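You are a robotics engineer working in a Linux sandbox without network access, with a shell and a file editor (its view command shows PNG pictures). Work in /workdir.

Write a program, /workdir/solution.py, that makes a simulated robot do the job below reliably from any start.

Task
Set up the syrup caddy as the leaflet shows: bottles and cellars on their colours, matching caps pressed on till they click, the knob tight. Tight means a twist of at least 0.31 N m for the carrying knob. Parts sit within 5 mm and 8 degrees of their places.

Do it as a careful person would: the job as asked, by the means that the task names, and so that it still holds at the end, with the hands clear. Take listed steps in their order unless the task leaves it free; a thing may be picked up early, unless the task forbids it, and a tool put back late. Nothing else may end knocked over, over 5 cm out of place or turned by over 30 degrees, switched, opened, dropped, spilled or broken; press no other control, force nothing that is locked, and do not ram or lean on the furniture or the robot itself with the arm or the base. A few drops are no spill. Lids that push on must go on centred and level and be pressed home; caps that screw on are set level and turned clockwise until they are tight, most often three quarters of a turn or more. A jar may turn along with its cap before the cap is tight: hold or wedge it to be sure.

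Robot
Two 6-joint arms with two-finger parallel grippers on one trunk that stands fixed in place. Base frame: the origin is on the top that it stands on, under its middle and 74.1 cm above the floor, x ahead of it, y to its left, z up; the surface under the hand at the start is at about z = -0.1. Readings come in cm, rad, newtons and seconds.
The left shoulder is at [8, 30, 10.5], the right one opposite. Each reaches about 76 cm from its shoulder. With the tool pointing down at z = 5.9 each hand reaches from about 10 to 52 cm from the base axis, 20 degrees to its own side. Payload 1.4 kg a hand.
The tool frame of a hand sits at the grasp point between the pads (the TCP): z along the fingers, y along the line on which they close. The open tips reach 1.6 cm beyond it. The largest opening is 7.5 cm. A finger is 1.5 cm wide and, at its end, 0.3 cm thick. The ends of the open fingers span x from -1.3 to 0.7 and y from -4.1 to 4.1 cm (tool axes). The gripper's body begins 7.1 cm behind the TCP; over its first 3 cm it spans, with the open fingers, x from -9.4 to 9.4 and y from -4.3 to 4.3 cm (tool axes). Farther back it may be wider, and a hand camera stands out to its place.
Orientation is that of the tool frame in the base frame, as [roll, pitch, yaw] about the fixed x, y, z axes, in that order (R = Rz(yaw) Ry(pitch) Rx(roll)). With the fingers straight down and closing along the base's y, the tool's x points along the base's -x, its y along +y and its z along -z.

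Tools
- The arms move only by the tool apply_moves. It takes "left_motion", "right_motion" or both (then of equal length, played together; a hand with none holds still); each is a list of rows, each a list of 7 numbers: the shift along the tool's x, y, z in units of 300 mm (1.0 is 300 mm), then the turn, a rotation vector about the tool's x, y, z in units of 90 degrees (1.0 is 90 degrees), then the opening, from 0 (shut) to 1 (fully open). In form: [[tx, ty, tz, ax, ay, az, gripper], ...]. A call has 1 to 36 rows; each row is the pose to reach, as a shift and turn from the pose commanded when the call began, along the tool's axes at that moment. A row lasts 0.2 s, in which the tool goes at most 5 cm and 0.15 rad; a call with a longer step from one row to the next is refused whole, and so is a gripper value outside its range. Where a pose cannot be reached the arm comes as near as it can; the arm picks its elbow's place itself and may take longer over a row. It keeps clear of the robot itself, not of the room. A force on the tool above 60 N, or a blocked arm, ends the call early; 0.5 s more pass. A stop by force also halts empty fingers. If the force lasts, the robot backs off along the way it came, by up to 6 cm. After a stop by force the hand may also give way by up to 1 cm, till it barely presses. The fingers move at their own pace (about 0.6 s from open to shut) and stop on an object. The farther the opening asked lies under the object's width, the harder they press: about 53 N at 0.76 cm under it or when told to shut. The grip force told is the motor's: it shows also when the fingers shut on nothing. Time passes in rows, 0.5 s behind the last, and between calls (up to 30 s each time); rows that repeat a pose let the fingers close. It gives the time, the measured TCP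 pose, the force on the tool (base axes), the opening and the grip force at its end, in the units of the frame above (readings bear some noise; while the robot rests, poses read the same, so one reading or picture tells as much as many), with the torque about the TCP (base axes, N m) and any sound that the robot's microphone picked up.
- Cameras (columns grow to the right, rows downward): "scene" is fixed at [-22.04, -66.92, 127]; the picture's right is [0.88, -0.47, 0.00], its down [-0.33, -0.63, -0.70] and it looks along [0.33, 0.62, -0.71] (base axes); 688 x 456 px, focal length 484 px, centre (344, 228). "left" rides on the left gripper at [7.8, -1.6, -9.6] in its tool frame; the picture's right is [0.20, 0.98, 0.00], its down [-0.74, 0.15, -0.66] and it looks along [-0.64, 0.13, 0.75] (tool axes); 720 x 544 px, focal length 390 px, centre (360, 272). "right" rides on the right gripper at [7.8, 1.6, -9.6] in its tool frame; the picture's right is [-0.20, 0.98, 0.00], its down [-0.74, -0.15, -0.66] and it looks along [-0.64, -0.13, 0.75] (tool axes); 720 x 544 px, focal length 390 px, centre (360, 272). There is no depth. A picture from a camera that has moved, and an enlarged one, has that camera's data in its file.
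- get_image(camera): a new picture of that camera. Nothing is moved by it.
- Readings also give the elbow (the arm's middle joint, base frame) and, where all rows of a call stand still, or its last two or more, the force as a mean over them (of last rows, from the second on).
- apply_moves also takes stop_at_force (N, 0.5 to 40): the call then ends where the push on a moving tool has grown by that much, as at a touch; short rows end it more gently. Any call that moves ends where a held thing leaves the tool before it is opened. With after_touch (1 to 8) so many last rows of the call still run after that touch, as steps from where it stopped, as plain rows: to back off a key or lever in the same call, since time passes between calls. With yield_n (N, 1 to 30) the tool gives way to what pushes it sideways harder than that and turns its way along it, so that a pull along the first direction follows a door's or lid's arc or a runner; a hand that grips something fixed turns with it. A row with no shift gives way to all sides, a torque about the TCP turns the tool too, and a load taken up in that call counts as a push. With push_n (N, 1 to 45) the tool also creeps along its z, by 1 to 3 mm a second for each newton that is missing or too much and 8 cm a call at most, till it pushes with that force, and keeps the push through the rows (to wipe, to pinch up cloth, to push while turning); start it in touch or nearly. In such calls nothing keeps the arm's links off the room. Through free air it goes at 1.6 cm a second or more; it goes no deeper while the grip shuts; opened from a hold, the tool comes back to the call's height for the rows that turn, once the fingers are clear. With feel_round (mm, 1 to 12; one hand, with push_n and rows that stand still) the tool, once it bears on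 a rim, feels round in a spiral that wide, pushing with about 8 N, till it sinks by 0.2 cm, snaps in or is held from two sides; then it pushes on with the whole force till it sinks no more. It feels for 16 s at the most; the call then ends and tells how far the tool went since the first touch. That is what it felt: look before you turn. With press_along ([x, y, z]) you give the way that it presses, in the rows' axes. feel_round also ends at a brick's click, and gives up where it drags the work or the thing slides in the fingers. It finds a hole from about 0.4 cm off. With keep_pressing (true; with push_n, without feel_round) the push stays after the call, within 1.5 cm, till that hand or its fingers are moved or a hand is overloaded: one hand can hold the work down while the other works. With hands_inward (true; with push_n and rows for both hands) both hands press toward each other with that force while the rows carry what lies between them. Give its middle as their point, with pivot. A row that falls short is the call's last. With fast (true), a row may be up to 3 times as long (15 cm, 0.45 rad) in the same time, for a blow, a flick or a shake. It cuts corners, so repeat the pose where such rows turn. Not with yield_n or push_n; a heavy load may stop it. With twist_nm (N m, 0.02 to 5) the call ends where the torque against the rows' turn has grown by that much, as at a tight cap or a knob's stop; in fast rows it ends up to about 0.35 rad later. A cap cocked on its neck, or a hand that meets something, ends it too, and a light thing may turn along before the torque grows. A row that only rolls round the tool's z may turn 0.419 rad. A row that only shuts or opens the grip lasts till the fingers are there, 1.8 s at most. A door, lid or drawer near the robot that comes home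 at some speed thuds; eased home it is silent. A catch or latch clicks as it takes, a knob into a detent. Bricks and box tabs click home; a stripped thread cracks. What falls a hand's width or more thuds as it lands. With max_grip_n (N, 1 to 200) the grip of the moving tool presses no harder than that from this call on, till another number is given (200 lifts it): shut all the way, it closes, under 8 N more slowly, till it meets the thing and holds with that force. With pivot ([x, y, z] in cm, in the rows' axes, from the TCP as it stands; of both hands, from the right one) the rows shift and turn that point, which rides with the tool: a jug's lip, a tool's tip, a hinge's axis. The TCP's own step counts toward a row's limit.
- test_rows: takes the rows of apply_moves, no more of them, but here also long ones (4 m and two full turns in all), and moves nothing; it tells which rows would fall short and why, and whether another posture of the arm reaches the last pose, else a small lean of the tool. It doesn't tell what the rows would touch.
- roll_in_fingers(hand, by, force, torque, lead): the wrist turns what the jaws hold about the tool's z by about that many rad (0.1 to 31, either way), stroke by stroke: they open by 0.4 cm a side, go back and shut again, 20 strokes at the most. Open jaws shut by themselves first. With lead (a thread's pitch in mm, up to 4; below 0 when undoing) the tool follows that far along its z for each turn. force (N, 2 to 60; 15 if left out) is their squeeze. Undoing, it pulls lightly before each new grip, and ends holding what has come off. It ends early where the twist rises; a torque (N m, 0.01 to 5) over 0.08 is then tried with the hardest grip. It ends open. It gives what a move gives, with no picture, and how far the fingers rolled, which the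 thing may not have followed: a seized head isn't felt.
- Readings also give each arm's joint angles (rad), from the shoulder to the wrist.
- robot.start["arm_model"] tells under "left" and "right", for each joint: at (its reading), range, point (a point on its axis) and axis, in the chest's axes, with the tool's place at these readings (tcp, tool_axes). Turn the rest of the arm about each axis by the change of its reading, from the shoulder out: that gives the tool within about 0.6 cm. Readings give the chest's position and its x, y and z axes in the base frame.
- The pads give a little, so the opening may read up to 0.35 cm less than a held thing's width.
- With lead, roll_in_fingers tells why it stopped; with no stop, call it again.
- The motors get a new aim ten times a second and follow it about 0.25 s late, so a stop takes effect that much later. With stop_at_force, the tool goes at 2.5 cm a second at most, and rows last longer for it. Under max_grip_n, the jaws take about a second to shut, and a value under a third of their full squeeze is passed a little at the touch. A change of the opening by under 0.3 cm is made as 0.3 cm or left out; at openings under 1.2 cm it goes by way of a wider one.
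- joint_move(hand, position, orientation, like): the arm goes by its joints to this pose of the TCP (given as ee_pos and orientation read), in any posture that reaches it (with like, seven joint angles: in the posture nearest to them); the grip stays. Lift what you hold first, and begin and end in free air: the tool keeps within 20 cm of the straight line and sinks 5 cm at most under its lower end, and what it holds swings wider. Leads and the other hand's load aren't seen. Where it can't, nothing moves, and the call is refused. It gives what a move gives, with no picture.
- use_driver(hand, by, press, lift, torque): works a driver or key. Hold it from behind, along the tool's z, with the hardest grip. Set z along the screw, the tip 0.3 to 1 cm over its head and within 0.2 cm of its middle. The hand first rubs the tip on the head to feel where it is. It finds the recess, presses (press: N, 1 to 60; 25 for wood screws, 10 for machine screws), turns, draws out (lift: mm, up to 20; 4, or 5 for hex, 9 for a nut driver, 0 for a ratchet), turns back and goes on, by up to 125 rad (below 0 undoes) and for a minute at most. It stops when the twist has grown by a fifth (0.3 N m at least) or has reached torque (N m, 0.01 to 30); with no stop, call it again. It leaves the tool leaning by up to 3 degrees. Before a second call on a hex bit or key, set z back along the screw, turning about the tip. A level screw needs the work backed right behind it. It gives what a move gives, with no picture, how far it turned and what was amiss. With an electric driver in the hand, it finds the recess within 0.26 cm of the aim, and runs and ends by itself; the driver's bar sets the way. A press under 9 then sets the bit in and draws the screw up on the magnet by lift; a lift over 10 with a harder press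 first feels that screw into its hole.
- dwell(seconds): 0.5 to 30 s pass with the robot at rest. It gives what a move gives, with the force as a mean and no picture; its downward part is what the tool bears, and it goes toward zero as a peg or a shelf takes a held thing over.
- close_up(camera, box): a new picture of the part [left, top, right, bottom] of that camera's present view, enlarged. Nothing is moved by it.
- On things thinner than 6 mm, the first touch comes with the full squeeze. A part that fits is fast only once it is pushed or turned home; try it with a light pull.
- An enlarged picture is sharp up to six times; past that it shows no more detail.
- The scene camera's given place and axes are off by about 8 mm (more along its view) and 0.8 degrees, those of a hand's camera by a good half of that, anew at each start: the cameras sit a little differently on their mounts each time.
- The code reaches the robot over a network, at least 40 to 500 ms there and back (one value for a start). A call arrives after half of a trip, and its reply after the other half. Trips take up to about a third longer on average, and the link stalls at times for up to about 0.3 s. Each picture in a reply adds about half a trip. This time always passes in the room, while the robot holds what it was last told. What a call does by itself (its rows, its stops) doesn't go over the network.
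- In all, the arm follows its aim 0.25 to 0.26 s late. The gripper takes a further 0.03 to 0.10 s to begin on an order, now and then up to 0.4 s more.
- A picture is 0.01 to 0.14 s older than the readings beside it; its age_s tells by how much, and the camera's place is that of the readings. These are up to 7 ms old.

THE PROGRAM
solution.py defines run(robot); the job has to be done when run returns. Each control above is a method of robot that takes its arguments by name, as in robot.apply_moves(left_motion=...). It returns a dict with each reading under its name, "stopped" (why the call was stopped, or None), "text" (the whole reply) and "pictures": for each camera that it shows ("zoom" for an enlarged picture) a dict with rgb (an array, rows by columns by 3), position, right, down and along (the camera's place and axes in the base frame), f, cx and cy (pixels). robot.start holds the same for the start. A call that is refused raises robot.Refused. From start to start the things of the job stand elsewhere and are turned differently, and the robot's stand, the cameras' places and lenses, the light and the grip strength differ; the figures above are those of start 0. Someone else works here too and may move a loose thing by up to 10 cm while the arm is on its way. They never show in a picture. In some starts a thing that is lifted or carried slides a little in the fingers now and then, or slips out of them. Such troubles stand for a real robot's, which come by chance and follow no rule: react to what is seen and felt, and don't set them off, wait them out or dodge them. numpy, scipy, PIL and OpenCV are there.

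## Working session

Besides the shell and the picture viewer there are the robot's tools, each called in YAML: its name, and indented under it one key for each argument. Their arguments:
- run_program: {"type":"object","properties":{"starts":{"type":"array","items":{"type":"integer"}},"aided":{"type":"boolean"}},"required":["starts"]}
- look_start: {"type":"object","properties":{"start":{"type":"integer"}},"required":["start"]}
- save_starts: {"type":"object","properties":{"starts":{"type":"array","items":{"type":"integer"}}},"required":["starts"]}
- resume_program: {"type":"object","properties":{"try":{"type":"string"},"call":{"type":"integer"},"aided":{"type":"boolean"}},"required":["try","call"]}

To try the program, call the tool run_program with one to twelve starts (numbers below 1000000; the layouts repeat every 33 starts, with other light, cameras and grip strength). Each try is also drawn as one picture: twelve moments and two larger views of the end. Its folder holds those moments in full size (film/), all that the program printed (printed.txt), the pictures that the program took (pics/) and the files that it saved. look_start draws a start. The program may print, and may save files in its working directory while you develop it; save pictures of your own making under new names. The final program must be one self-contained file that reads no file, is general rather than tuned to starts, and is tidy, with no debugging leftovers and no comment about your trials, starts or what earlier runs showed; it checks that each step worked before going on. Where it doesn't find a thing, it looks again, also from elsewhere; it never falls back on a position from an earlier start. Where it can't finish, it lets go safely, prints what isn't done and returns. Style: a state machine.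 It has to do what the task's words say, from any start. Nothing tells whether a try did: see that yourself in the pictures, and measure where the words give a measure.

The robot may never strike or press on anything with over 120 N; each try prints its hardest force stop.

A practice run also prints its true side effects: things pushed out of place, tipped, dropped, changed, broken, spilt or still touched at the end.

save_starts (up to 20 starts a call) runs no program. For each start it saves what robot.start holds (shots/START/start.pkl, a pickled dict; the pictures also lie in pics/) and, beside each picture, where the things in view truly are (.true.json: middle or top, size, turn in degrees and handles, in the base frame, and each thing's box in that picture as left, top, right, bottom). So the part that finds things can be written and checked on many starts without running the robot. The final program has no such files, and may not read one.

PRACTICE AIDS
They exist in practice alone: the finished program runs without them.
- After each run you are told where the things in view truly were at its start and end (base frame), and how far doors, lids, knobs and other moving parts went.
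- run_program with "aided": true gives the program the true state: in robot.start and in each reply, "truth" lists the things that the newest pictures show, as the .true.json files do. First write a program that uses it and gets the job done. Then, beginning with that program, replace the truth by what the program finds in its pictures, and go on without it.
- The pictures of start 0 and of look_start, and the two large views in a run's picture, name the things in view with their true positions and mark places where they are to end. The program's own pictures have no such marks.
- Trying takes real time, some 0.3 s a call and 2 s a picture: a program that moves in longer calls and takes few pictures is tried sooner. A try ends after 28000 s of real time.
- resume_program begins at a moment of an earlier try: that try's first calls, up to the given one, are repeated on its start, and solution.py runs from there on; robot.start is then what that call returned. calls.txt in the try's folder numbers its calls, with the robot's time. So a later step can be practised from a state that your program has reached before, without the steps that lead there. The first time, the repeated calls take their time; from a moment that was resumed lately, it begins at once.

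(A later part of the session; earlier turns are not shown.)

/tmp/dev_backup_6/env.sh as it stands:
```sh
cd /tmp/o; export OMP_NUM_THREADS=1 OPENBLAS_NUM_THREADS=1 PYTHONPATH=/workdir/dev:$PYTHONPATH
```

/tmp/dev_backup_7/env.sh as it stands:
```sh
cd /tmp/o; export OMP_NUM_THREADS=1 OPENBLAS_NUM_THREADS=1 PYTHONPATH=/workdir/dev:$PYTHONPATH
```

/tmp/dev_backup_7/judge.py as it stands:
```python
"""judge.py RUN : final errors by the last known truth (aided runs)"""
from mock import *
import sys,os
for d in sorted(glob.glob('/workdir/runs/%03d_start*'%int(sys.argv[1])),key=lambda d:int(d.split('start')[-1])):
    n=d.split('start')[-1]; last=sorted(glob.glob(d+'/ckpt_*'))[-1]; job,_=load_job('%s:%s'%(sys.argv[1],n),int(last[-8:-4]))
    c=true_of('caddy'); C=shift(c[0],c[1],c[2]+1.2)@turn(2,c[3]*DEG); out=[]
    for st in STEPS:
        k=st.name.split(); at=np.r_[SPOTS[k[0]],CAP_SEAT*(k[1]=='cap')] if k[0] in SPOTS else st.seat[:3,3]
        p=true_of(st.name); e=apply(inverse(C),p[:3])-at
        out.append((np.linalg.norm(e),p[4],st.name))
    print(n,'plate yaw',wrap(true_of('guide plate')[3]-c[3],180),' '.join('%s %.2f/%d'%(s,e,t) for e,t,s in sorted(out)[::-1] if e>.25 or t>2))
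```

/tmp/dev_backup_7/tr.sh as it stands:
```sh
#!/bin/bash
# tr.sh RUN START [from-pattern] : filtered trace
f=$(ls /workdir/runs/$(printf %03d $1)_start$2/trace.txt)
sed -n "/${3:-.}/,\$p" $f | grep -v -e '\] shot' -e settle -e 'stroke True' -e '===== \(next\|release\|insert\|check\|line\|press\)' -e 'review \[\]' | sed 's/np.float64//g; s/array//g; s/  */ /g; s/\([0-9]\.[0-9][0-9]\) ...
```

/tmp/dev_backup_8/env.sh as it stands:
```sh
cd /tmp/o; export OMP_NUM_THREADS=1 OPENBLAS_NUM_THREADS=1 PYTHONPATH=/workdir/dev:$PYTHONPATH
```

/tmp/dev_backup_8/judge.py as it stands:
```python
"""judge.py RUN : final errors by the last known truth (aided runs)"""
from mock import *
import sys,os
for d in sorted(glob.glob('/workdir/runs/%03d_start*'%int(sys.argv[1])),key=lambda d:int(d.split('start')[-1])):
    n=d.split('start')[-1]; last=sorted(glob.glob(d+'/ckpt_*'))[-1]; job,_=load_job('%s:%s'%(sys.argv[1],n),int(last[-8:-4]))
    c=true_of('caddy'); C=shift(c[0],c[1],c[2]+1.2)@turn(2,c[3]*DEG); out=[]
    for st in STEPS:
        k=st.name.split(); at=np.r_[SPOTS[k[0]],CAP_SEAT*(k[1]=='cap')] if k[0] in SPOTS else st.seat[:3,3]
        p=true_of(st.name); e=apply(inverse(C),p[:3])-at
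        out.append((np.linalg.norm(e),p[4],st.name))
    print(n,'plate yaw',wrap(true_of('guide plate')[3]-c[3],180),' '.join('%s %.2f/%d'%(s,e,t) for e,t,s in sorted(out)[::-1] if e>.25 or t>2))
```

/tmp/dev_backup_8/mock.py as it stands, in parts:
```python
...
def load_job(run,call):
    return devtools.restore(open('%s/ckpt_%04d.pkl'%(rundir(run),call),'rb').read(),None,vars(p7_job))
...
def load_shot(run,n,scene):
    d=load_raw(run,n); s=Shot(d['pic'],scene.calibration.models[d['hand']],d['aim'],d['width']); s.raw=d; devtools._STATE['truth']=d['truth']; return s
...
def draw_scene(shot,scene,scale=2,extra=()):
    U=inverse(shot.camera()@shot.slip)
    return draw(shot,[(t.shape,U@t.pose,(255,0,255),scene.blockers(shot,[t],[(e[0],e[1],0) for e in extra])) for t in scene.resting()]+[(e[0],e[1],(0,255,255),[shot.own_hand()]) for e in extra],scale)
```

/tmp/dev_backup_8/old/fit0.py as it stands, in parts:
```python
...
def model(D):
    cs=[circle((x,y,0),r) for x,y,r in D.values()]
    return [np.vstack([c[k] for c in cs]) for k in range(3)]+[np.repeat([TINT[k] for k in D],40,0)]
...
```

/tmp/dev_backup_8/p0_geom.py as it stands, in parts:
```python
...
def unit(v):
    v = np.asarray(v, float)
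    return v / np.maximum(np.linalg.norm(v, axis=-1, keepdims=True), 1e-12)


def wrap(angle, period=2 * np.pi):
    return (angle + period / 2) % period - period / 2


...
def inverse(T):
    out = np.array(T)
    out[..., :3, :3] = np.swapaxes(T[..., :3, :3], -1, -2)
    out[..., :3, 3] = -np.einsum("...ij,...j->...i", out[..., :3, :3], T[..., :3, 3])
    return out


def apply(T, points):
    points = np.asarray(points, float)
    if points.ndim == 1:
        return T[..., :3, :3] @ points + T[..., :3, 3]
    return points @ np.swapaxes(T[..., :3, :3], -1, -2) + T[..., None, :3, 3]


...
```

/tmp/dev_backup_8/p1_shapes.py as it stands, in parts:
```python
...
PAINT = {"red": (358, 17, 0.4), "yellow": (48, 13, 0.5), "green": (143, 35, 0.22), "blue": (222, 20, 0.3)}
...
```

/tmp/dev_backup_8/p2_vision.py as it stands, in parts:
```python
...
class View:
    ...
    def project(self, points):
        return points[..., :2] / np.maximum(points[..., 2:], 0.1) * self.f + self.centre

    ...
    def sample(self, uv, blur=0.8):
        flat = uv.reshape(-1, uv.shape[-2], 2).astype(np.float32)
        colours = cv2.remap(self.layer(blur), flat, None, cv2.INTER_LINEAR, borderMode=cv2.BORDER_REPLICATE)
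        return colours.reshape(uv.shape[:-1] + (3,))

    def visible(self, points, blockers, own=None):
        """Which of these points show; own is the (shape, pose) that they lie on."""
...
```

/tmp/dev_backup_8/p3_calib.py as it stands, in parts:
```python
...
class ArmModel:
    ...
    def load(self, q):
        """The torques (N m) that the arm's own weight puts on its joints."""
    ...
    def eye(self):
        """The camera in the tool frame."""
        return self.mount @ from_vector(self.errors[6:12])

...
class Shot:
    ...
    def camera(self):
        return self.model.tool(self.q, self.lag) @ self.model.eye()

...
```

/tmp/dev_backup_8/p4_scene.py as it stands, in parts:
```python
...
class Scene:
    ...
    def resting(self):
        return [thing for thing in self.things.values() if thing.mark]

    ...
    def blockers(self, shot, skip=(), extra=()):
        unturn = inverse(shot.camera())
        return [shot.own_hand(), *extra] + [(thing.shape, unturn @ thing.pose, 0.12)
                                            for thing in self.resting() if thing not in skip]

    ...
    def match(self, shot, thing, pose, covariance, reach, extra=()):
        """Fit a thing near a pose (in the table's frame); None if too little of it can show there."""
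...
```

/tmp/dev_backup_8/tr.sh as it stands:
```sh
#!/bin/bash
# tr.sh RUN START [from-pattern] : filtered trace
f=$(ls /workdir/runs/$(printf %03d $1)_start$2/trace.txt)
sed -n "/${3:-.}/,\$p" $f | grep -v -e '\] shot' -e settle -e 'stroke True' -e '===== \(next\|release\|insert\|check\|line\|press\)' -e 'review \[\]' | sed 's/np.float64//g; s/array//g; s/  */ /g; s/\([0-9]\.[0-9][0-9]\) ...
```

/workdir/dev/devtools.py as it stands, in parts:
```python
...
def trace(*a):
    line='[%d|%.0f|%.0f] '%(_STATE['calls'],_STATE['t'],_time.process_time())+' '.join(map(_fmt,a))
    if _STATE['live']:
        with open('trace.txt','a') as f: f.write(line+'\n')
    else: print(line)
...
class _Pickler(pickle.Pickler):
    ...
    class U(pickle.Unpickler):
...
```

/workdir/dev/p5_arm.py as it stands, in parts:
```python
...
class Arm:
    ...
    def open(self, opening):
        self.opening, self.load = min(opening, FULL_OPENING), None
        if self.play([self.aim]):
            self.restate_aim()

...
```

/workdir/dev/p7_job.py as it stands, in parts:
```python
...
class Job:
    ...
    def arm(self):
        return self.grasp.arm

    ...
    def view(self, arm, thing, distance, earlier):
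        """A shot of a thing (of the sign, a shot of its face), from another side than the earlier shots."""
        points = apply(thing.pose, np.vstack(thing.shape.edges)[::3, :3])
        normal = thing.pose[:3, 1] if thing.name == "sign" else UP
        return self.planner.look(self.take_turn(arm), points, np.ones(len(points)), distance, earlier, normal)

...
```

```bash
cd /workdir/dev; . ./env.sh; python /workdir/dev/judge.py 46; cd /workdir/dev; W=260 ./tr.sh 46 168 | sed -n 12,95p
```

```text
168 plate yaw -4.0 yellow cap 38.12/0 knob 33.03/0 blue bottle 32.09/0 blue cap 31.24/0 white cellar 30.81/0 sign 29.33/0 guide plate 26.30/0 red bottle 25.34/0 yellow bottle 23.16/0 red cap 22.47/0 green bottle 22.26/0 long spacer 19.66/0 green cap 17.84/0 black cellar 16.02/0
169 plate yaw 0.0 
170 plate yaw -2.0 green cap 0.47/0 green bottle 0.47/0 yellow cap 0.42/0 yellow bottle 0.42/0 red cap 0.40/0 red bottle 0.40/0 blue cap 0.34/0 blue bottle 0.34/0 black cellar 0.30/0
171 plate yaw 0.0 red cap 0.30/0 red bottle 0.30/0
172 plate yaw 0.0 
174 plate yaw 0.0 green cap 0.28/0 green bottle 0.28/0
175 plate yaw 0.0 green cap 0.32/0 green bottle 0.32/0 white cellar 0.26/0
177 plate yaw -1.0 sign 0.32/5 green cap 0.32/0 green bottle 0.32/0
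179 plate yaw -2.0 blue cap 0.28/0 blue bottle 0.28/0
182 plate yaw -1.0 green cap 0.28/0 green bottle 0.28/0 black cellar 0.26/0 sign 0.24/3
183 plate yaw 0.0 green cap 0.26/0 green bottle 0.26/0
184 plate yaw -1.0 green cap 0.39/0 green bottle 0.39/0 yellow cap 0.26/0 yellow bottle 0.26/0
[37|91|14] sight caddy 0.94 272
[39|97|15] sight caddy 0.96 310
[41|102|16] sight caddy 0.94 290
[52|128|18] ===== survey None
[52|128|18] memory 252.11
[52|128|23] find guide plate [(0.89, [36.7, -26.8])]
[52|128|25] find red cap [(0.86, [24.8, 21.6])]
[52|128|25] find yellow cap [(0.91, [34.3, 29.9])]
[52|128|27] find green cap [(0.8, [38.8, 18.2])]
[52|128|28] find blue cap [(0.84, [33.4, 23.0])]
[52|128|30] find red bottle [(0.83, [46.4, 28.3])]
[52|128|32] find yellow bottle [(0.89, [44.6, 14.4])]
[52|128|34] find green bottle [(0.83, [39.6, 25.7])]
[52|128|36] find blue bottle [(0.86, [45.5, 21.5])]
[52|128|39] find knob [(0.88, [23.3, -29.8])]
[52|128|41] find sign [(0.85, [19.0, -28.9])]
[52|128|44] find short spacer [(0.83, [18.6, -22.7])]
[52|128|46] find long spacer [(0.83, [24.3, -17.2])]
[52|128|50] find black cellar [(0.89, [26.9, 27.9])]
[52|128|50] find white cellar [(0.85, [26.0, 15.1])]
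[52|128|50] cellars [np.float32(66.32), np.float32(138.48)]
[52|128|58] at caddy [33.24 -0.99 1.21 86.1 ] [33. -0.96 -0.9 86. 0. ]
[52|128|58] at guide plate [ 36.67 -26.89 1.26 82.17] [ 36.5 -26.9 0.4 -98. 0. ]
[52|128|58] at red cap [24.8 21.56 0.4 0.06] [ 24.6 21.5 -0.5 -71. 0. ]
[52|128|58] at yellow cap [34.32 29.92 0.37 -0.06] [ 34.1 29.8 -0.5 -98. 0. ]
[52|128|58] at green cap [38.83 18.16 0.38 0.01] [ 38.6 18.1 -0.5 -98. 0. ]
[52|128|58] at blue cap [33.39 22.94 0.39 -0.04] [ 33.2 22.9 -0.5 -98. 0. ]
[52|128|58] at red bottle [46.33 28.34 0.39 -1.42] [ 46. 28.3 -0.5 -98. 0. ]
[52|128|58] at yellow bottle [44.46 14.37 0.41 -0.43] [ 44.1 14.4 -0.5 -98. 0. ]
[52|128|58] at green bottle [39.58 25.68 0.4 0.08] [ 39.3 25.6 -0.5 -98. 0. ]
[52|128|58] at blue bottle [45.39 21.36 0.4 0.06] [ 45.1 21.3 -0.5 -98. 0. ]
[52|128|58] at knob [ 23.26 -29.81 0.42 -0.29] [ 23.1 -29.8 -0.5 -88. 0. ]
[52|128|58] at sign [ 18.93 -28.99 0.39 82.21] [ 18.8 -29. -0.5 -98. 0. ]
[52|128|58] at short spacer [ 18.58 -22.7 0.4 -0.4 ] [ 18.4 -22.7 -0.5 68. 0. ]
[52|128|58] at long spacer [ 24.28 -17.23 0.39 0.25] [ 24.1 -17.2 -0.5 112. 0. ]
[52|128|58] at black cellar [25.94 15.03 0.43 0.21] [ 25.8 15. -0.5 -165. 0. ]
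[52|128|58] at white cellar [26.95 27.88 0.42 0.09] [ 26.7 27.8 -0.5 -98. 0. ]
[52|128|58] ===== pick short spacer
[52|128|62] grasp right rank 1 score -1.81 tilt 12 take -0.51 set -0.77 slide 5.7 False
[55|166|63] hover (79, 0.75) [-0.01 0.01 0. -0. -0. -0. ]
[57|168|63] hover (54, 0.83) [-0. -0. -0.01 0. 0. -0. ]
[59|172|63] gripped 2.50 2.60 27.10 [-0. 0.05 0.02]
[62|178|64] in hand (71, 0.39, ([-0.08, 0. , -0.03, -0.04, -0.01, 0. ])) (71, 0.41, ([-0.14, -0.01, -0.03, -0.62, 4.34, 0.01])) [ 33. -1.1 14.5 -11. 0. ]
[62|178|64] follow (158, 1.23, ([ 0.03, 0.1 , -0.04, 0.08, 0. , 0.09])) (158, 1.23, ([ 0.03, 0.1 , -0.04, 0.12, 0.01, 0.11]))
[63|178|64] in hand (71, 0.41, ([-0.02, -0. , 0.02, -0. , -0.04, -0. ])) (71, 0.45, ([-0.1 , -0.02, 0.03, -0.6 , 4.58, 0.01])) [ 33. -1.1 14.5 -11. 0. ]
[63|178|65] follow (158, 1.23, ([ 0.01, 0.04, -0. , 0.04, 0.01, 0.08])) (158, 1.23, ([ 0.01, 0.04, -0. , 0.07, 0.01, 0.09]))
[67|185|65] peck 0 [0. 0.] [0.04 0.06 0.48] [ 0.03 -0.01 -0.42] [0.3 0.5 0. ]
[68|187|65] down 5.72 [ 0.06 -0.09 5.69] [-0.1 0.8 -0.2]
[71|190|65] follow (213, 1.01, ([ 0. , -0.01, 0.01, 0.04, -0.01, 0.05])) (213, 1.02, ([ 0. , -0.01, 0.01, 0.06, 0.01, 0.06]))
[71|190|65] check (50, 0.48, 0) [-0.01 0.01 -0. ] 0.01 [ 33.2 -1. 0.3 -10. 0. ] [33. -0.96 -0.9 86. 0. ]
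[71|190|65] review [('short spacer', 50, 0.48)] 210 0.85
[73|194|66] follow (241, 0.82, ([-0.05, -0.05, -0.04, 0.06, -0.05, -0.03])) (241, 0.85, ([-0.07, -0.07, -0.03, 0.12, -0.14, 0.02]))
[73|194|66] check (55, 0.8, 0) [-0. -0.08 -0.04] 0.08 [ 33.2 -1. 0.3 -10. 0. ] [33. -0.96 -0.9 86. 0. ]
[73|194|66] ===== pick guide plate
[73|194|68] grasp right rank 0 score -0.60 tilt 12 take -0.06 set -0.50 slide 2.6 False
[75|200|68] hover (217, 0.83) [ 0.04 0.01 0.02 -0. 0. 0. ]
[75|200|68] review [('caddy', 115, 0.41)] 152 0.51
[77|202|69] hover (219, 0.86) [ 0. -0.01 -0.02 -0. -0. 0. ]
[77|202|69] review [('caddy', 75, 0.0)] 75 0.00
[77|202|69] TROUBLE pick things are not where they were [ 36.5 -26.9 0.4 -98. 0. ]
[77|202|69] ===== recover guide plate
[79|204|69] ===== survey guide plate
[79|204|69] memory 325.44
[85|220|74] find caddy [(1.07, [33.2, -1.0])]
[85|220|74] assembly [33.23 -1.02] 86.08 [33. -0.96 -0.9 86. 0. ]
[85|220|75] ===== pick guide plate
[85|220|76] grasp right rank 0 score -0.60 tilt 12 take -0.06 set -0.50 slide 2.6 False
[87|230|77] hover (219, 0.81) [ 0.03 0. 0.03 -0. -0. 0. ]
[87|230|77] review [('caddy', 110, 0.42)] 142 0.51
[89|232|77] hover (224, 0.86) [-0.02 -0.02 -0. 0. -0. 0. ]
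[89|232|77] review [('caddy', 75, 0.0)] 75 0.00
[89|232|77] TROUBLE pick things are not where they were [ 36.5 -26.9 0.4 -98. 0. ]
[89|232|77] ===== recover guide plate
[91|234|77] ===== survey guide plate
[91|234|77] memory 325.44
[98|250|82] find caddy [(1.07, [33.2, -1.0])]
[98|250|82] assembly [33.2 -0.99] 86.06 [33. -0.96 -0.9 86. 0. ]
[98|250|83] ===== pick guide plate
[98|250|84] grasp right rank 0 score -0.60 tilt 12 take -0.06 set -0.50 slide 2.6 False
[100|259|85] hover (219, 0.84) [ 0.02 0. 0.01 -0. -0. -0. ]
[100|259|85] review [('caddy', 115, 0.46)] 153 0.54
[102|261|85] hover (224, 0.86) [-0.02 -0.01 -0.01 -0. -0. -0. ]
[102|261|85] review [('caddy', 82, 0.0)] 82 0.00
[102|261|85] TROUBLE pick things are not where they were [ 36.5 -26.9 0.4 -98. 0. ]
```

```bash
cd /workdir/dev; . ./env.sh; grep -n "shot" /workdir/runs/046_start168/trace.txt | sed -n 26,30p; cat > /tmp/o/v168.py <<'EOF'
from mock import *
job,_=load_job('46:168',73); ims=[]
for n in (27,28):
    s=load_shot('46:168',n,job.scene); ims.append(draw_scene(s,job.scene,1))
cv2.imwrite('/workdir/pics/m.png',np.hstack(ims))
EOF
python /tmp/o/v168.py; cat /workdir/dev/p2_vision.py
```

```text
102:[73|194|66] shot 26 right
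109:[75|200|68] shot 27 right
112:[77|202|68] shot 28 right
119:[81|209|69] shot 29 right
120:[83|215|70] shot 30 right
from p1_shapes import *  # DEV


# ------------------------------------------------------------------ vision

def camera_pose(picture):
    T = shift(*picture["position"])
    u, _, vt = np.linalg.svd(np.array([picture[axis] for axis in ("right", "down", "along")]).T)
    T[:3, :3] = u @ vt
    return T


class Fit:
    """A shape's pose in a camera's frame, and how well the picture bears it out."""

    def __init__(self, pose, seen=0, quality=0.0, rows=None, paint=()):
        self.pose, self.seen, self.quality = pose, seen, quality
        self.rows = rows    # its evidence: six weighted equations for a small change of the pose
        self.paint = paint  # whether each point of its painted faces that shows has the right colour


class View:
    """A picture, and the fitting of shapes to its edges. Poses here are in the camera's frame."""

    def __init__(self, picture):
        self.rgb = picture["rgb"]
        self.f, self.centre = picture["f"], np.array([picture["cx"], picture["cy"]]) - 0.5
        self.size = np.array(self.rgb.shape[1::-1])

    @functools.lru_cache(maxsize=18)
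    def layer(self, blur):
        return cv2.GaussianBlur(self.rgb.astype(np.float32), (0, 0), blur)

    def project(self, points):
        return points[..., :2] / np.maximum(points[..., 2:], 0.1) * self.f + self.centre

    def free(self, blocker):
        """A mask of the picture that is 1 where the blocker does not hide the view."""
        u, v = np.meshgrid(*[np.arange(3.5, size, 8) for size in self.size])
        rays = np.c_[(np.c_[u.ravel(), v.ravel()] - self.centre) / self.f, np.ones(u.size)]
        mask = self.visible(40 * rays, [blocker]).reshape(u.shape).astype(np.float32)
        return cv2.resize(cv2.erode(mask, np.ones((3, 3))), tuple(self.size))

    def inside(self, uv, border=3):
        return ((uv > border) & (uv < self.size - 1 - border)).all(-1)

    def sample(self, uv, blur=0.8):
        flat = uv.reshape(-1, uv.shape[-2], 2).astype(np.float32)
        colours = cv2.remap(self.layer(blur), flat, None, cv2.INTER_LINEAR, borderMode=cv2.BORDER_REPLICATE)
        return colours.reshape(uv.shape[:-1] + (3,))

    def visible(self, points, blockers, own=None):
        """Which of these points show; own is the (shape, pose) that they lie on."""
        clear = self.inside(self.project(points)) & (points[:, 2] > 2)
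        for shape, pose, grow in list(blockers) + ([(*own, -0.06)] if own else []):
            if clear.any():
                local = inverse(pose)
                clear[clear] = ~shape.hides(local[:3, 3], apply(local, points[clear]), grow)
        return clear

    def outline(self, shape, pose, blockers):
        rows = shape.outline(inverse(pose)[:3, 3])
        return rows[self.visible(apply(pose, rows[:, :3]), blockers, (shape, pose))]

    def trace(self, rows, pose):
        """The edge points in the picture, with their directions along and across."""
        uv = self.project(apply(pose, rows[:, :3]))
        along = unit(self.project(apply(pose, rows[:, :3] + 0.01 * rows[:, 3:6])) - uv)
        across = along[..., ::-1] * (-1, 1)
        outward = self.project(apply(pose, rows[:, :3] + 0.01 * rows[:, 6:9])) - uv
        return uv, along, across * np.where((across * outward).sum(-1) < 0, -1, 1)[..., None]

    @staticmethod
    def contrast(inner, outer, tint):
        step = inner - outer
        return np.where(tint.any(-1), (step * tint).sum(-1), np.sqrt((step * step).sum(-1)))

    def search(self, shape, pose, blockers, offsets, step):
        """The poses among pose @ offsets (about step cm apart) whose edges agree best with the picture."""
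        rows = self.outline(shape, pose, blockers)
        if len(rows) < 8:
            return [pose]
        rows = rows[np.linspace(0, len(rows) - 1, min(len(rows), 90)).astype(int)]
        pixels = step * self.f / np.linalg.norm(apply(pose, shape.middle))
        blur = 0.8 * 2 ** int(np.clip(np.round(np.log2(pixels / 2.0)), 0, 3))
        poses = pose @ offsets
        _, along, across = self.trace(rows, pose)
        uv = self.project(apply(poses, rows[:, :3]))
        inner, outer, ahead, behind = (self.sample(uv + d * blur, blur) for d in (-across, across, along, -along))
        normal, tangent = self.contrast(inner, outer, rows[:, 9:]), np.linalg.norm(ahead - behind, axis=-1)
        floor = 2.0 + 0.03 * (inner + outer).sum(-1) / 3
        score = (np.maximum(normal - 0.7 * tangent, 0) / (np.abs(normal) + floor) * self.inside(uv)).mean(1)
        best = []
        for _ in range(3):
            k = score.argmax()
            best.append(poses[k])
            score[np.abs(uv - uv[k]).max((1, 2)) < 2.2 * pixels] = -1
        return best

    def find_edges(self, rows, pose, reach):
        """The strongest edge within reach pixels of each point."""
        uv, along, across = self.trace(rows, pose)
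        steps = np.arange(-reach - 1, reach + 1.1, 0.5)
        line = uv[:, None] + steps[:, None] * across[:, None]
        before, middle, after = (self.sample(line + k * along[:, None]) for k in (-1.2, 0, 1.2))
        colour = (before + middle + after) / 3
        strength = self.contrast(colour[:, :-2], colour[:, 2:], rows[:, None, 9:])
        steps = steps[1:-1]
        peak = (strength[:, 1:-1] >= strength[:, :-2]) & (strength[:, 1:-1] >= strength[:, 2:])
        k = (np.sqrt(np.maximum(strength[:, 1:-1], 0)) * peak * np.exp(-0.5 * (steps[1:-1] / reach) ** 2)).argmax(1) + 1
        i = np.arange(len(k))
        a, b, c = strength[i, k - 1], strength[i, k], strength[i, k + 1]
        offset = steps[k] + 0.5 * np.clip(0.5 * (a - c) / np.minimum(a - 2 * b + c, -1e-6), -1, 1)
        sideways = np.linalg.norm(after[i, k + 1] - before[i, k + 1], axis=1) / 2.4
        clean = peak[i, k - 1] & (b > 2.5 + 0.02 * colour[i, k + 1].mean(1)) & (b > 1.7 * sideways)
        return uv + offset[:, None] * across, across, clean

    def fit(self, shape, pose, blockers, covariance, expected=None, reach=4.0):
        """Refine a pose on the edges; the covariance tells how far it may lie from the expected one."""
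        expected = pose if expected is None else expected
        scale = self.f / np.linalg.norm(apply(pose, shape.middle))
        noise = 0.45 + 0.008 * scale
        prior = np.zeros((7, 7))
        prior[:6, :6], prior[6, 6] = np.linalg.inv(covariance), (0.5 * noise) ** -2
        swell = 0.0
        for stage, window in enumerate((reach * noise * 1.6, 4.0 * noise, 3.0 * noise)):
            if stage < 2:
                rows = self.outline(shape, pose, blockers)
            if len(rows) < 8:
                return Fit(pose)
            edge, across, clean = self.find_edges(rows, pose, window)
            for _ in range(3):
                points = apply(pose, rows[:, :3])
                miss = ((self.project(points) - edge) * across).sum(1) + swell
                pull = np.c_[across, -(across * points[:, :2]).sum(1) / points[:, 2]] * self.f / points[:, 2:]
                pull = pull @ pose[:3, :3]
                slope = np.c_[pull, np.cross(rows[:, :3], pull), np.ones(len(rows))]
                weight = clean / (1 + (miss / (0.25 * window)) ** 2) / noise ** 2
                state = np.r_[to_vector(inverse(expected) @ pose), swell]
                change = -np.linalg.solve(slope.T @ (weight[:, None] * slope) + prior,
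                                          slope.T @ (weight * miss) + prior @ state)
                pose, swell = pose @ from_vector(change[:6]), swell + change[6]
        miss += slope @ change
        matched = clean & (np.abs(miss) < 1.3 * noise)
        system = np.c_[slope[:, 6], slope[:, :6], miss] * np.sqrt(weight)[:, None]
        system = np.vstack([system, np.r_[1, np.zeros(6), swell] * np.sqrt(prior[6, 6])])
        paint = self.painted(shape, pose, blockers)
        quality = matched.mean() / shape.crisp * (min(1.0, 2 * paint.mean()) if len(paint) >= 5 else 1.0)
        return Fit(pose, len(rows), quality, np.linalg.qr(system, mode="r")[1:7, 1:], paint)

    def locate(self, shape, pose, blockers, covariance, offsets, step):
        """Search round a pose, then refine the best candidates."""
        fits = [self.fit(shape, start, blockers, covariance, pose)
                for start in self.search(shape, pose, blockers, offsets, step)]
        most = max(fit.seen for fit in fits)
        return max(fits, key=lambda fit: fit.quality * min(1.0, fit.seen / (0.8 * most + 1)))

    def painted(self, shape, pose, blockers):
        rows = shape.faces[(unit(inverse(pose)[:3, 3] - shape.faces[:, :3]) * shape.faces[:, 3:6]).sum(1) > 0.33]
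        rows = rows[self.visible(apply(pose, rows[:, :3]), blockers, (shape, pose))]
        if not len(rows):
            return np.zeros(0, bool)
        return has_paint(self.sample(self.project(apply(pose, rows[:, :3]))[None]), *rows[:, 6:].T)[0]


def has_paint(rgb, middle, tolerance, least):
    hue, saturation, value = np.moveaxis(cv2.cvtColor(rgb / 255, cv2.COLOR_RGB2HSV), -1, 0)
    return (np.abs(wrap(hue - middle, 360)) < tolerance) & (saturation > least) & (value > 0.1)


def grid(step, x=0.0, y=0.0, z=0.0, pitch=0.0, yaw=0.0, lever=5.0, about=(0, 0, 0)):
    """Pose offsets up to these bounds, about step cm apart for points at the lever's distance."""
    axes = [np.arange(-np.floor(bound / size + 0.5), np.floor(bound / size + 0.5) + 1) * size
            for bound, size in zip((x, y, z, 0, pitch, yaw), [step] * 3 + [step / lever] * 3)]
    offsets = from_vector(np.stack(np.meshgrid(*axes), -1).reshape(-1, 6))
    return shift(*about) @ offsets @ inverse(shift(*about))
```

View /workdir/pics/m.png

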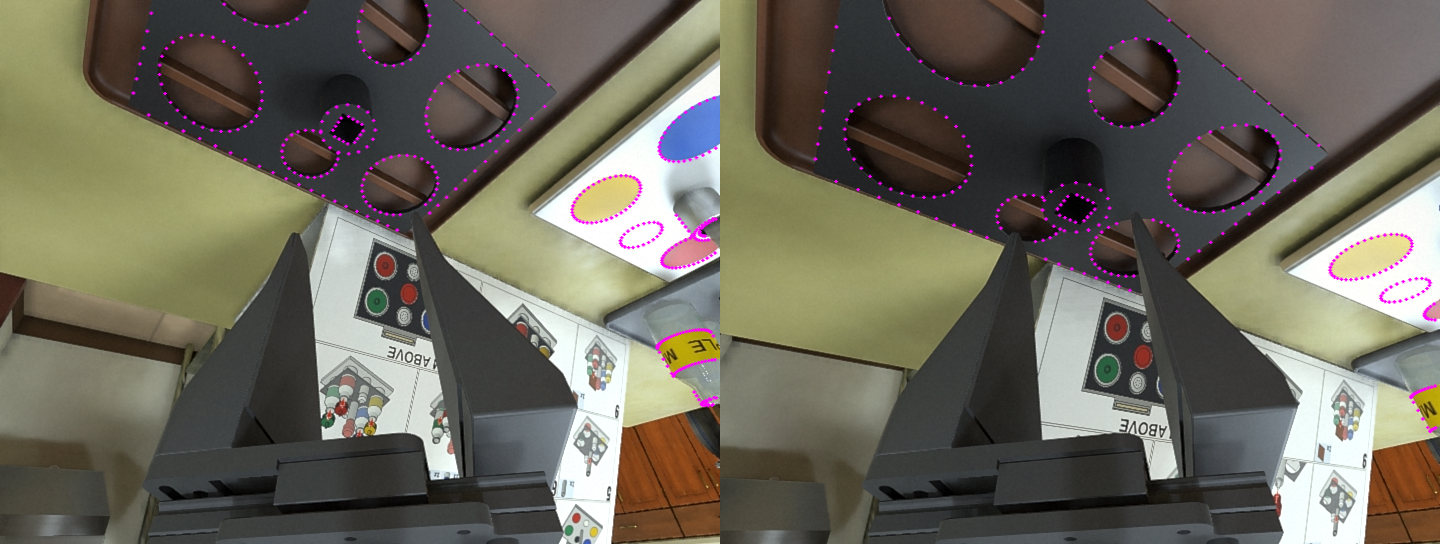

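```bash
cd /workdir/dev; cat p1_shapes.py
```

```text
from p0_geom import *  # DEV


# ------------------------------------------------------------------ shapes

# How the colour changes across an edge, from outside a painted face to inside it.
TINT = {None: (0, 0, 0), "red": (0.9, -0.7, -0.3), "green": (-1.0, 0.8, 0.2), "blue": (-0.7, -0.3, 1.0),
        "yellow": (0.55, 0.45, -1.0), "black": (-0.58, -0.58, -0.58), "white": (0.58, 0.58, 0.58)}
# Hue, its tolerance and the least saturation of the paints.
PAINT = {"red": (358, 17, 0.4), "yellow": (48, 13, 0.5), "green": (143, 35, 0.22), "blue": (222, 20, 0.3)}

# The caddy's frame is at the foot of its post, on top of its base; its slot lies towards +y.
BASE_HEIGHT = 1.2
POST_TOP, POST_SHOULDER = 13.3, 11.8
SLOT_Y, SLOT_TOP = 7.7, 1.35
SPOTS = {"green": (6.0, 3.1), "blue": (-6.0, 3.1), "red": (6.0, -3.1), "yellow": (-6.0, -3.1),
         "black": (0.0, 4.0), "white": (0.0, -4.0)}
SHORT_SPACER, LONG_SPACER, PLATE_HUB, PLATE_THICKNESS, BOTTLE_HEIGHT = 2.6, 6.1, 3.2, 0.4, 9.6
KNOB_SEAT, CAP_SEAT = SHORT_SPACER + PLATE_HUB + LONG_SPACER, 8.4
THREAD_PITCH, TIGHT = 0.125, 0.31    # cm per turn of the knob; N m
WORD_GAPS = [(x, 0.2, z + up) for x, z in ((0.4, 3.75), (1.62, 2.1)) for up in (-0.25, -0.1, 0.1, 0.25)]   # on the sign
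TRAY_FLOOR, TRAY_RIBS, TRAY_RIMS = 0.4, 1.3, (1.1, 1.6)


def circle(n):
    angle = (np.arange(n) + 0.5) * 2 * np.pi / n
    return np.stack([np.cos(angle), np.sin(angle), np.zeros(n)], 1)


class Solid:
    """A convex body; round holes along z let the sight through."""

    def __init__(self, corners, holes=()):
        self.corners, self.holes = np.array(corners, float), holes
        self.hull = ConvexHull(self.corners)
        self.planes = np.unique(self.hull.equations.round(4), axis=0)

    @classmethod
    def box(cls, xs, ys, zs, holes=()):
        return cls(list(itertools.product(xs, ys, zs)), holes)

    @classmethod
    def lathe(cls, *profile):
        return cls(np.vstack([circle(12) * r * 1.02 + UP * z for r, z in profile]))

    def distance(self, points):
        return (self.planes[:, :3] @ points.reshape(-1, 3).T + self.planes[:, 3:]).max(0).reshape(points.shape[:-1])

    def hides(self, eye, points, grow):
        """Whether the body, grown by so much, lies between the eye and each point."""
        start = points @ self.planes[:, :3].T + self.planes[:, 3] - grow
        rate = (eye - points) @ self.planes[:, :3].T
        cross = -start / np.where(np.abs(rate) < 1e-9, 1e-9, rate)
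        enter = np.where(rate < -1e-9, cross, 0.0).max(1)
        leave = np.where(rate >= -1e-9, cross, 1.0).min(1)
        hidden = enter < leave
        for x, y, radius in self.holes:
            ends = [points + t[:, None] * (eye - points) for t in (enter, np.maximum(enter, leave))]
            hidden &= np.maximum(*[np.hypot(p[:, 0] - x, p[:, 1] - y) for p in ends]) > radius - grow
        return hidden

    def skin(self, spacing):
        """The corners, and points about so far apart over the surface."""
        points = []
        for a, b, c in self.corners[self.hull.simplices]:
            n = int(2 * max(np.linalg.norm(side) for side in (b - a, c - a, c - b)) / spacing) + 1
            points += [a + (b - a) * i / n + (c - a) * j / n for i in range(n + 1) for j in range(n + 1 - i)]
        points = np.array(points)
        cells = np.round(points / spacing)
        order = np.argsort(np.linalg.norm(points / spacing - cells, axis=1))
        return np.vstack([self.corners, points[order][np.unique(cells[order], axis=0, return_index=True)[1]]])


class Shape:
    """What a thing looks like (its edges and painted faces) and the room it takes."""

    def __init__(self, *solids, symmetry=0.0, crisp=1.0, leans=(90,)):
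        self.solids = solids
        self.symmetry = symmetry    # the turn after which it looks the same again; 0 if it is round
        self.crisp = crisp          # the share of its edges that shows at best
        self.leans = leans          # by how many degrees it leans when it has toppled
        self.corners = np.vstack([solid.corners for solid in solids])
        self.low, self.high = self.corners.min(0), self.corners.max(0)
        self.middle = (self.low + self.high) / 2
        self.reach = np.linalg.norm(self.corners - self.middle, axis=1).max()
        self.edges, self.flanks, self.faces, self.clues = [], [], np.zeros((0, 9)), []

    def add_edge(self, points, along, outward, tint, facing):
        """An edge; facing 1 or -1 keeps only its near or its far part."""
        size = np.ones((len(points), 1))
        self.edges.append(np.hstack([points, along * size, outward * size, TINT[tint] * size, facing * size]))
        return self

    def ring(self, r, z, tint=None, at=(0, 0), outward=(1, 0), facing=0, n=36, clue=False):
        radial = circle(n)
        if clue:
            self.clue(None, r, z, at)
        return self.add_edge(np.r_[at, z] + r * radial, np.cross(UP, radial),
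                             outward[0] * radial + outward[1] * UP, tint, facing)

    def line(self, a, b, outward, tint=None, facing=0, n=8):
        steps, along = (np.arange(n)[:, None] + 1.0) / (n + 1), np.subtract(b, a)
        return self.add_edge(a + steps * along, unit(along), unit(outward), tint, facing)

    def frame(self, half_x, half_y, z, tint=None, y=0.0, n=(8, 8)):
        for s in (-1, 1):
            self.line((-half_x, y + s * half_y, z), (half_x, y + s * half_y, z), (0, s, 0), tint, n=n[0])
            self.line((s * half_x, y - half_y, z), (s * half_x, y + half_y, z), (s, 0, 0), tint, n=n[1])
        return self

    def flank(self, r0, z0, r1, z1, tint=None, n=6):
        """The two outlines of a cone or cylinder."""
        steps = (np.arange(n) + 0.5) / n
        self.flanks.append((r0 + steps * (r1 - r0), z0 + steps * (z1 - z0), (r1 - r0) / (z1 - z0), tint))
        return self

    def add_face(self, points, normals, paint):
        size = np.ones((len(points), 1))
        self.faces = np.vstack([self.faces, np.hstack([points, normals * size, PAINT[paint] * size])])
        return self

    def face(self, paint, r, z, at=(0, 0), side=False):
        return self.add_face(np.r_[at, z] + r * circle(16), circle(16) if side else UP, paint)

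    def clue(self, paint, r, z, at=(0, 0)):
        """What to search the table for: a level ring or, with a paint, the near side of a band."""
        self.clues.append(((paint, r, z), np.r_[at, 0.0]))
        return self

    def outline(self, eye):
        """Points on the edges as seen from the eye, with their direction, outward normal and tint."""
        rows = np.vstack(self.edges)
        level = np.cross(rows[:, 3:6], UP)
        level *= np.where((level * rows[:, 6:9]).sum(1) < -1e-6, -1, 1)[:, None]
        rows = [rows[rows[:, 12] * ((eye - rows[:, :3]) * level).sum(1) >= 0, :12]]
        away, bearing = np.hypot(eye[0], eye[1]), np.arctan2(eye[1], eye[0])
        for r, z, slope, tint in self.flanks:
            cosine = (r[0] + slope * (eye[2] - z[0])) / max(away, 1e-6)
            for side in (-1, 1) if abs(cosine) < 0.9 else ():
                radial = turn(2, bearing + side * np.arccos(cosine))[:3, 0]
                rest = np.r_[unit(slope * radial + UP), unit(radial - slope * UP), TINT[tint]]
                rows.append(np.hstack([np.outer(r, radial) + np.outer(z, UP), np.tile(rest, (len(r), 1))]))
        return np.vstack(rows)

    def hides(self, eye, points, grow):
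        rays, to_middle = unit(points - eye), self.middle - eye
        close = to_middle @ to_middle - (rays @ to_middle) ** 2 < (self.reach + 0.5) ** 2
        hidden = np.zeros(len(points), bool)
        if close.any():
            hidden[close] = np.any([solid.hides(eye, points[close], grow) for solid in self.solids], 0)
        return hidden

    def distance(self, points):
        return np.min([solid.distance(points) for solid in self.solids], 0)

    @functools.lru_cache(maxsize=None)
    def skin(self, spacing):
        points = np.vstack([solid.skin(spacing) for solid in self.solids])
        return points[self.distance(points) > -0.05]


def carried(pose, rows, directions):
    """Rows that begin with a point and so many directions, in the pose's parent frame."""
    turned = [rows[:, 3 * k:3 * k + 3] @ pose[:3, :3].T for k in range(1, directions + 1)]
    return np.hstack([apply(pose, rows[:, :3]), *turned, rows[:, 3 * directions + 3:]])


class Group(Shape):
    """Several shapes that move as one; the members are (shape, pose in the group) pairs."""

    def __init__(self, members):
        super().__init__(Solid(np.vstack([apply(pose, shape.corners) for shape, pose in members])),
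                         symmetry=2 * np.pi, crisp=0.8)
        self.members = members
        self.faces = np.vstack([carried(pose, shape.faces, 1) for shape, pose in members])
        self.clues = [((paint, r, round(z + pose[2, 3], 1)), apply(pose, at))
                      for shape, pose in members for (paint, r, z), at in shape.clues]

    def outline(self, eye):
        parts = [carried(pose, shape.outline(apply(inverse(pose), eye)), 2) for shape, pose in self.members]
        rows, own = np.vstack(parts), np.repeat(np.eye(len(parts), dtype=bool), [len(part) for part in parts], 1)
        return rows[~(self.shades(eye, rows[:, :3], 0.12) & ~own).any(0)]

    def shades(self, eye, points, grow):
        """Whether each member hides each point."""
        return np.array([shape.hides(apply(inverse(pose), eye), apply(inverse(pose), points), grow)
                         for shape, pose in self.members])

    def hides(self, eye, points, grow):
        return self.shades(eye, points, grow).any(0)


def caddy_shape():
    shape = Shape(Solid.box((-9.5, 9.5), (-6.7, 6.7), (-BASE_HEIGHT, 0)),
                  Solid.box((-0.6, 0.6), (-0.6, 0.6), (0, POST_SHOULDER)),
                  Solid.lathe((0.39, POST_SHOULDER), (0.39, POST_TOP)),
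                  Solid.box((-3.4, 3.4), (SLOT_Y - 0.54, SLOT_Y + 0.54), (-BASE_HEIGHT, SLOT_TOP)),
                  symmetry=2 * np.pi)
    for colour, at in SPOTS.items():
        shape.ring(2.183 if colour in PAINT else 1.44, 0, colour, at, n=40 if colour in PAINT else 24)
        if colour in PAINT:
            shape.face(colour, 1.5, 0, at).clue(colour, 0, 0, at)
    for x, y in itertools.product((-0.58, 0.58), repeat=2):
        shape.line((x, y, 5), (x, y, POST_SHOULDER), (x, y, 0), n=6)
    shape.frame(3.12, 0.28, SLOT_TOP, "black", SLOT_Y, (16, 4)).frame(3.39, 0.535, SLOT_TOP, None, SLOT_Y, (16, 5))
    return shape.flank(0.38, POST_SHOULDER + 0.1, 0.38, POST_TOP - 0.2, n=3)


def spacer_shape(height):
    shape = Shape(Solid.lathe((1.29, 0), (1.29, height - 0.05)))
    shape.ring(1.265, height, "white", clue=True).ring(0.91, height - 0.09, "black", clue=True)
    return shape.flank(1.3, 0.1, 1.3, height - 0.1, n=int(2 * height) + 1).ring(1.3, 0.03, facing=1)


def plate_shape():
    holes = [(*at, 2.43 if colour in PAINT else 1.63) for colour, at in SPOTS.items()]
    shape = Shape(Solid.box((-9.2, 9.2), (-6.3, 6.3), (0, PLATE_THICKNESS), holes),
                  Solid.lathe((1.3, PLATE_THICKNESS), (1.3, PLATE_HUB)), symmetry=np.pi, leans=())
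    for x, y, r in holes:
        shape.ring(r, PLATE_THICKNESS, at=(x, y), n=32 if r > 2 else 24, clue=True)
    shape.frame(9.2, 6.3, PLATE_THICKNESS, n=(20, 14))
    return shape.frame(0.62, 0.62, PLATE_HUB, "black", n=(4, 4)).ring(1.3, PLATE_HUB, n=16)


def cellar_shape():
    shape = Shape(Solid.lathe((1.5, 0), (1.5, 5.55)), Solid.lathe((1.35, 5.55), (1.35, 6.76), (0.8, 7.37)), crisp=0.8)
    shape.ring(0.8, 7.37, n=24, clue=True).ring(1.35, 6.76, clue=True).ring(1.35, 5.55, facing=1)
    shape.ring(1.5, 5.55, clue=True).flank(1.35, 5.6, 1.35, 6.7, n=3)
    return shape.flank(1.5, 0.2, 1.5, 5.4, n=12).ring(1.5, 0.03, facing=1, n=24)


def knob_shape():
    shape = Shape(Solid.lathe((1.3, 0), (1.3, 1.87)), Solid.lathe((1.8, 1.87), (1.8, 3.38), (1.3, 3.88)),
                  leans=(90, 180))
    shape.ring(1.3, 3.88, clue=True).ring(1.8, 3.38, facing=1).ring(1.8, 3.38, "red", facing=-1, clue=True)
    shape.ring(1.8, 1.87, facing=1).ring(1.3, 0, "red").ring(0.42, 0, "black").add_face(0.9 * circle(16), -UP, "red")
    shape.flank(1.8, 1.87, 1.8, 3.38, "red").flank(1.3, 0, 1.3, 1.8, "red").flank(1.8, 3.38, 1.3, 3.88, "red", n=2)
    return shape.face("red", 1.57, 3.66).face("red", 1.85, 2.6, side=True).clue("red", 0, 3.0)


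def bottle_shape(colour):
    shape = Shape(Solid.lathe((2.3, 0), (2.3, 6.8), (1.45, 8.1)), Solid.lathe((1.45, 8.1), (1.45, 9.55)), crisp=0.9)
    shape.ring(2.34, 6.61, colour, outward=(0.01, 1), facing=1, n=56)
    shape.ring(2.34, 3.5, colour, outward=(0.01, -1), facing=1, n=56).flank(2.34, 3.5, 2.34, 6.6, colour, n=4)
    shape.ring(1.455, 9.57, clue=True, n=24).ring(1.15, 9.57, n=16).flank(1.455, 8.2, 1.455, 9.3, n=3)
    for z in (3.85, 6.25):
        shape.face(colour, 2.36, z, side=True).clue(colour, 2.34, z)
    return shape


def cap_shape(colour):
    shape = Shape(Solid.lathe((1.9, 0), (1.9, 1.56), (0.57, 1.96)), Solid.lathe((0.57, 1.96), (0.3, 3.28)),
                  leans=(90, 133))
    shape.ring(1.9, 1.56, facing=1, n=48).ring(1.9, 1.56, colour, facing=-1, n=48, clue=True)
    shape.ring(1.9, 0, colour, n=48).ring(0.3, 3.28, n=12).ring(1.53, 0, "black").add_face(1.7 * circle(16), -UP, colour)
    shape.flank(1.925, 0.1, 1.925, 1.5, colour, n=4).flank(0.57, 1.96, 0.3, 3.28, n=4)
    return shape.face(colour, 1.4, 1.75).face(colour, 1.96, 0.8, side=True).clue(colour, 0, 1.3)


def sign_shape():
    shape = Shape(Solid.box((-3, 3), (-0.2, 0.2), (0, 7.5)), symmetry=np.pi)
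    for s in (-1, 1):
        y = 0.2 * s
        shape.line((-3, y, 7.5), (3, y, 7.5), (0, s, 0), "white", n=14)
        shape.line((2.98 * s, -0.2, 7.5), (2.98 * s, 0.2, 7.5), (s, 0, 0), n=3)
        shape.line((2.98 * s, -0.2, 0), (2.98 * s, 0.2, 0), (s, 0, 0), facing=1, n=3)
        shape.line((-3, y, 6.5), (3, y, 6.5), (0, 0.01 * s, 1), "white", facing=1, n=14)
        for x in (-2.98, 2.98):
            shape.line((x, y, 1.2), (x, y, 6.4), (x, 0, 0), n=11)
        shape.add_face(np.linspace((-2.5, 1.1 * y, 7), (2.5, 1.1 * y, 7), 8), (0, s, 0), "red")
    for x in np.linspace(-2.6, 2.6, 7):
        shape.clue("white", 0.01, 7.5, (x, 0))
    return shape


# A finger's sections in the tool frame: z, its front and back along x, and its thickness.
FINGER = ((1.6, 0.5, -0.75, 0.27), (-1.35, 0.72, -3.2, 0.75), (-4.2, 0.85, -6.2, 2.1), (-5.2, 0.9, -9.5, 2.6),
          (-7.0, 0.95, -9.5, 2.6))
FULL_OPENING = 7.5
PAD = np.array([-0.25, 0.0, 0.8])   # the point between the pads where things are held


@functools.lru_cache(maxsize=None)
def hand_shape(opening):
    """The gripper's body and its fingers."""
    solids = [Solid.box((-9.4, 0.6), (-4.3, 4.3), (-8.9, -6.4)), Solid.box((-9.2, -7.0), (-1.4, 1.4), (-10.7, -8.9))]
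    for side, sections in itertools.product((-1, 1), zip(FINGER, FINGER[1:])):
        solids.append(Solid([(x, side * (opening / 2 + y), z) for z, front, back, thick in sections
                             for x in (front, back) for y in (0, thick)]))
    return Shape(*solids)
```

```bash
cd /workdir/dev; . ./env.sh; cat > /tmp/o/hsv.py <<'EOF'
from mock import *
import sys,re
builtins.trace=lambda *a:None
out=[]
for d in sorted(glob.glob('/workdir/runs/0%s_start*'%sys.argv[1])):
    run='%s:%s'%(sys.argv[1],d.split('start')[-1]); ck=None; job=None
    for line in open(d+'/trace.txt'):
        m=re.match(r'\[(\d+)\|.*\] ===== (\w+)',line)
        if m: ck=(int(m[1]),m[2]); job=None
        m=re.match(r'\[(\d+)\|.*\] shot (\d+)',line)
        if m and ck[1] in('pick','line_up','check'):
            job=job or load_job(run,ck[0])[0]; s=load_shot(run,int(m[2]),job.scene); U=inverse(s.camera())
            ex=[(job.arm.load.shape,inverse(job.arm.model.eye())@job.arm.load_pose,.3)] if job.grasp and job.arm.load else []
            for t in job.scene.resting():
                sh=t.shape; pose=U@t.pose
                if not len(sh.faces): continue
                rows=sh.faces[(unit(inverse(pose)[:3,3]-sh.faces[:,:3])*sh.faces[:,3:6]).sum(1)>.33]
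                rows=rows[s.view.visible(apply(pose,rows[:,:3]),job.scene.blockers(s,[t],ex),(sh,pose))]
                for c,p in PAINT.items():
                    r=rows[rows[:,6]==p[0]]
                    if len(r)<6: continue
                    h=cv2.cvtColor(s.view.sample(s.view.project(apply(pose,r[:,:3]))[None])/255,cv2.COLOR_RGB2HSV)[0]; h[:,0]=wrap(h[:,0]-p[0],360)
                    out.append((t.name.split()[-1],c,*np.median(h,0),run,int(m[2])))
pickle.dump(out,open('hsv%s.pkl'%sys.argv[1],'wb'))
EOF
(timeout 560 python hsv.py 41 & timeout 560 python hsv.py 46; wait); cat > hsv2.py <<'EOF'
import pickle,numpy as np,collections
np.set_printoptions(precision=2,suppress=True,linewidth=200)
D=collections.defaultdict(list)
for r in (41,46):
    for o in pickle.load(open('hsv%d.pkl'%r,'rb')): D[o[1],o[0]].append(o[2:5])
for k in sorted(D):
    a=np.array(D[k]); P=[0.5,2,10,50,90,98,99.5]
    print(k,len(a),'hue',np.percentile(a[:,0],P).round(),'sat',np.percentile(a[:,1],P[:4]),'| v>.96:',(a[:,2]>.96).sum(),(np.percentile(a[a[:,2]>.96,1],[0,10,50]),np.percentile(a[a[:,2]>.96,0],[0,100]).round()) if (a[:,2]>.96).any() else '')
EOF
python hsv2.py
```

```text
('blue', 'bottle') 385 hue [-7. -6. -4. -1.  3.  5. 10.] sat [0.34 0.49 0.57 0.66] | v>.96: 0 
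('blue', 'caddy') 224 hue [-7. -5. -3.  0.  5.  6.  9.] sat [0.39 0.43 0.5  0.63] | v>.96: 1 (array([0.47, 0.47, 0.47]), array([-1., -1.]))
('blue', 'cap') 520 hue [-6. -5. -4. -0.  7. 10. 29.] sat [0.18 0.39 0.49 0.61] | v>.96: 0 
('green', 'bottle') 302 hue [-36. -28. -20.  -9.   1.   5.   8.] sat [0.14 0.3  0.45 0.55] | v>.96: 0 
('green', 'caddy') 218 hue [-25. -19. -15.  -7.   4.  14.  23.] sat [0.12 0.2  0.31 0.5 ] | v>.96: 0 
('green', 'cap') 529 hue [-33. -24. -16.  -6.   6.   9.  10.] sat [0.21 0.33 0.42 0.51] | v>.96: 0 
('red', 'bottle') 272 hue [-9. -8. -7.  1.  8. 11. 13.] sat [0.48 0.56 0.68 0.74] | v>.96: 0 
('red', 'caddy') 199 hue [-11. -10.  -6.   1.   5.   7.   7.] sat [0.3  0.33 0.44 0.67] | v>.96: 0 
('red', 'cap') 525 hue [-12. -11.  -8.   0.   7.  12.  13.] sat [0.27 0.52 0.58 0.68] | v>.96: 1 (array([0.64, 0.64, 0.64]), array([7., 7.]))
('red', 'knob') 651 hue [-11.  -9.  -6.   3.   9.  12.  14.] sat [0.4  0.55 0.61 0.7 ] | v>.96: 0 
('red', 'sign') 80 hue [-8. -7. -3.  4. 10. 16. 34.] sat [0.22 0.42 0.6  0.7 ] | v>.96: 0 
('yellow', 'bottle') 408 hue [-12. -10.  -8.  -4.   2.   5.   6.] sat [0.52 0.69 0.77 0.83] | v>.96: 0 
('yellow', 'caddy') 316 hue [-14. -11.  -9.  -3.   2.   4.   7.] sat [0.33 0.34 0.55 0.74] | v>.96: 13 (array([0.34, 0.36, 0.68]), array([-6.,  4.]))
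('yellow', 'cap') 435 hue [-12. -11.  -7.  -3.   6.  12.  14.] sat [0.51 0.52 0.61 0.72] | v>.96: 75 (array([0.51, 0.57, 0.68]), array([-11.,  12.]))
```

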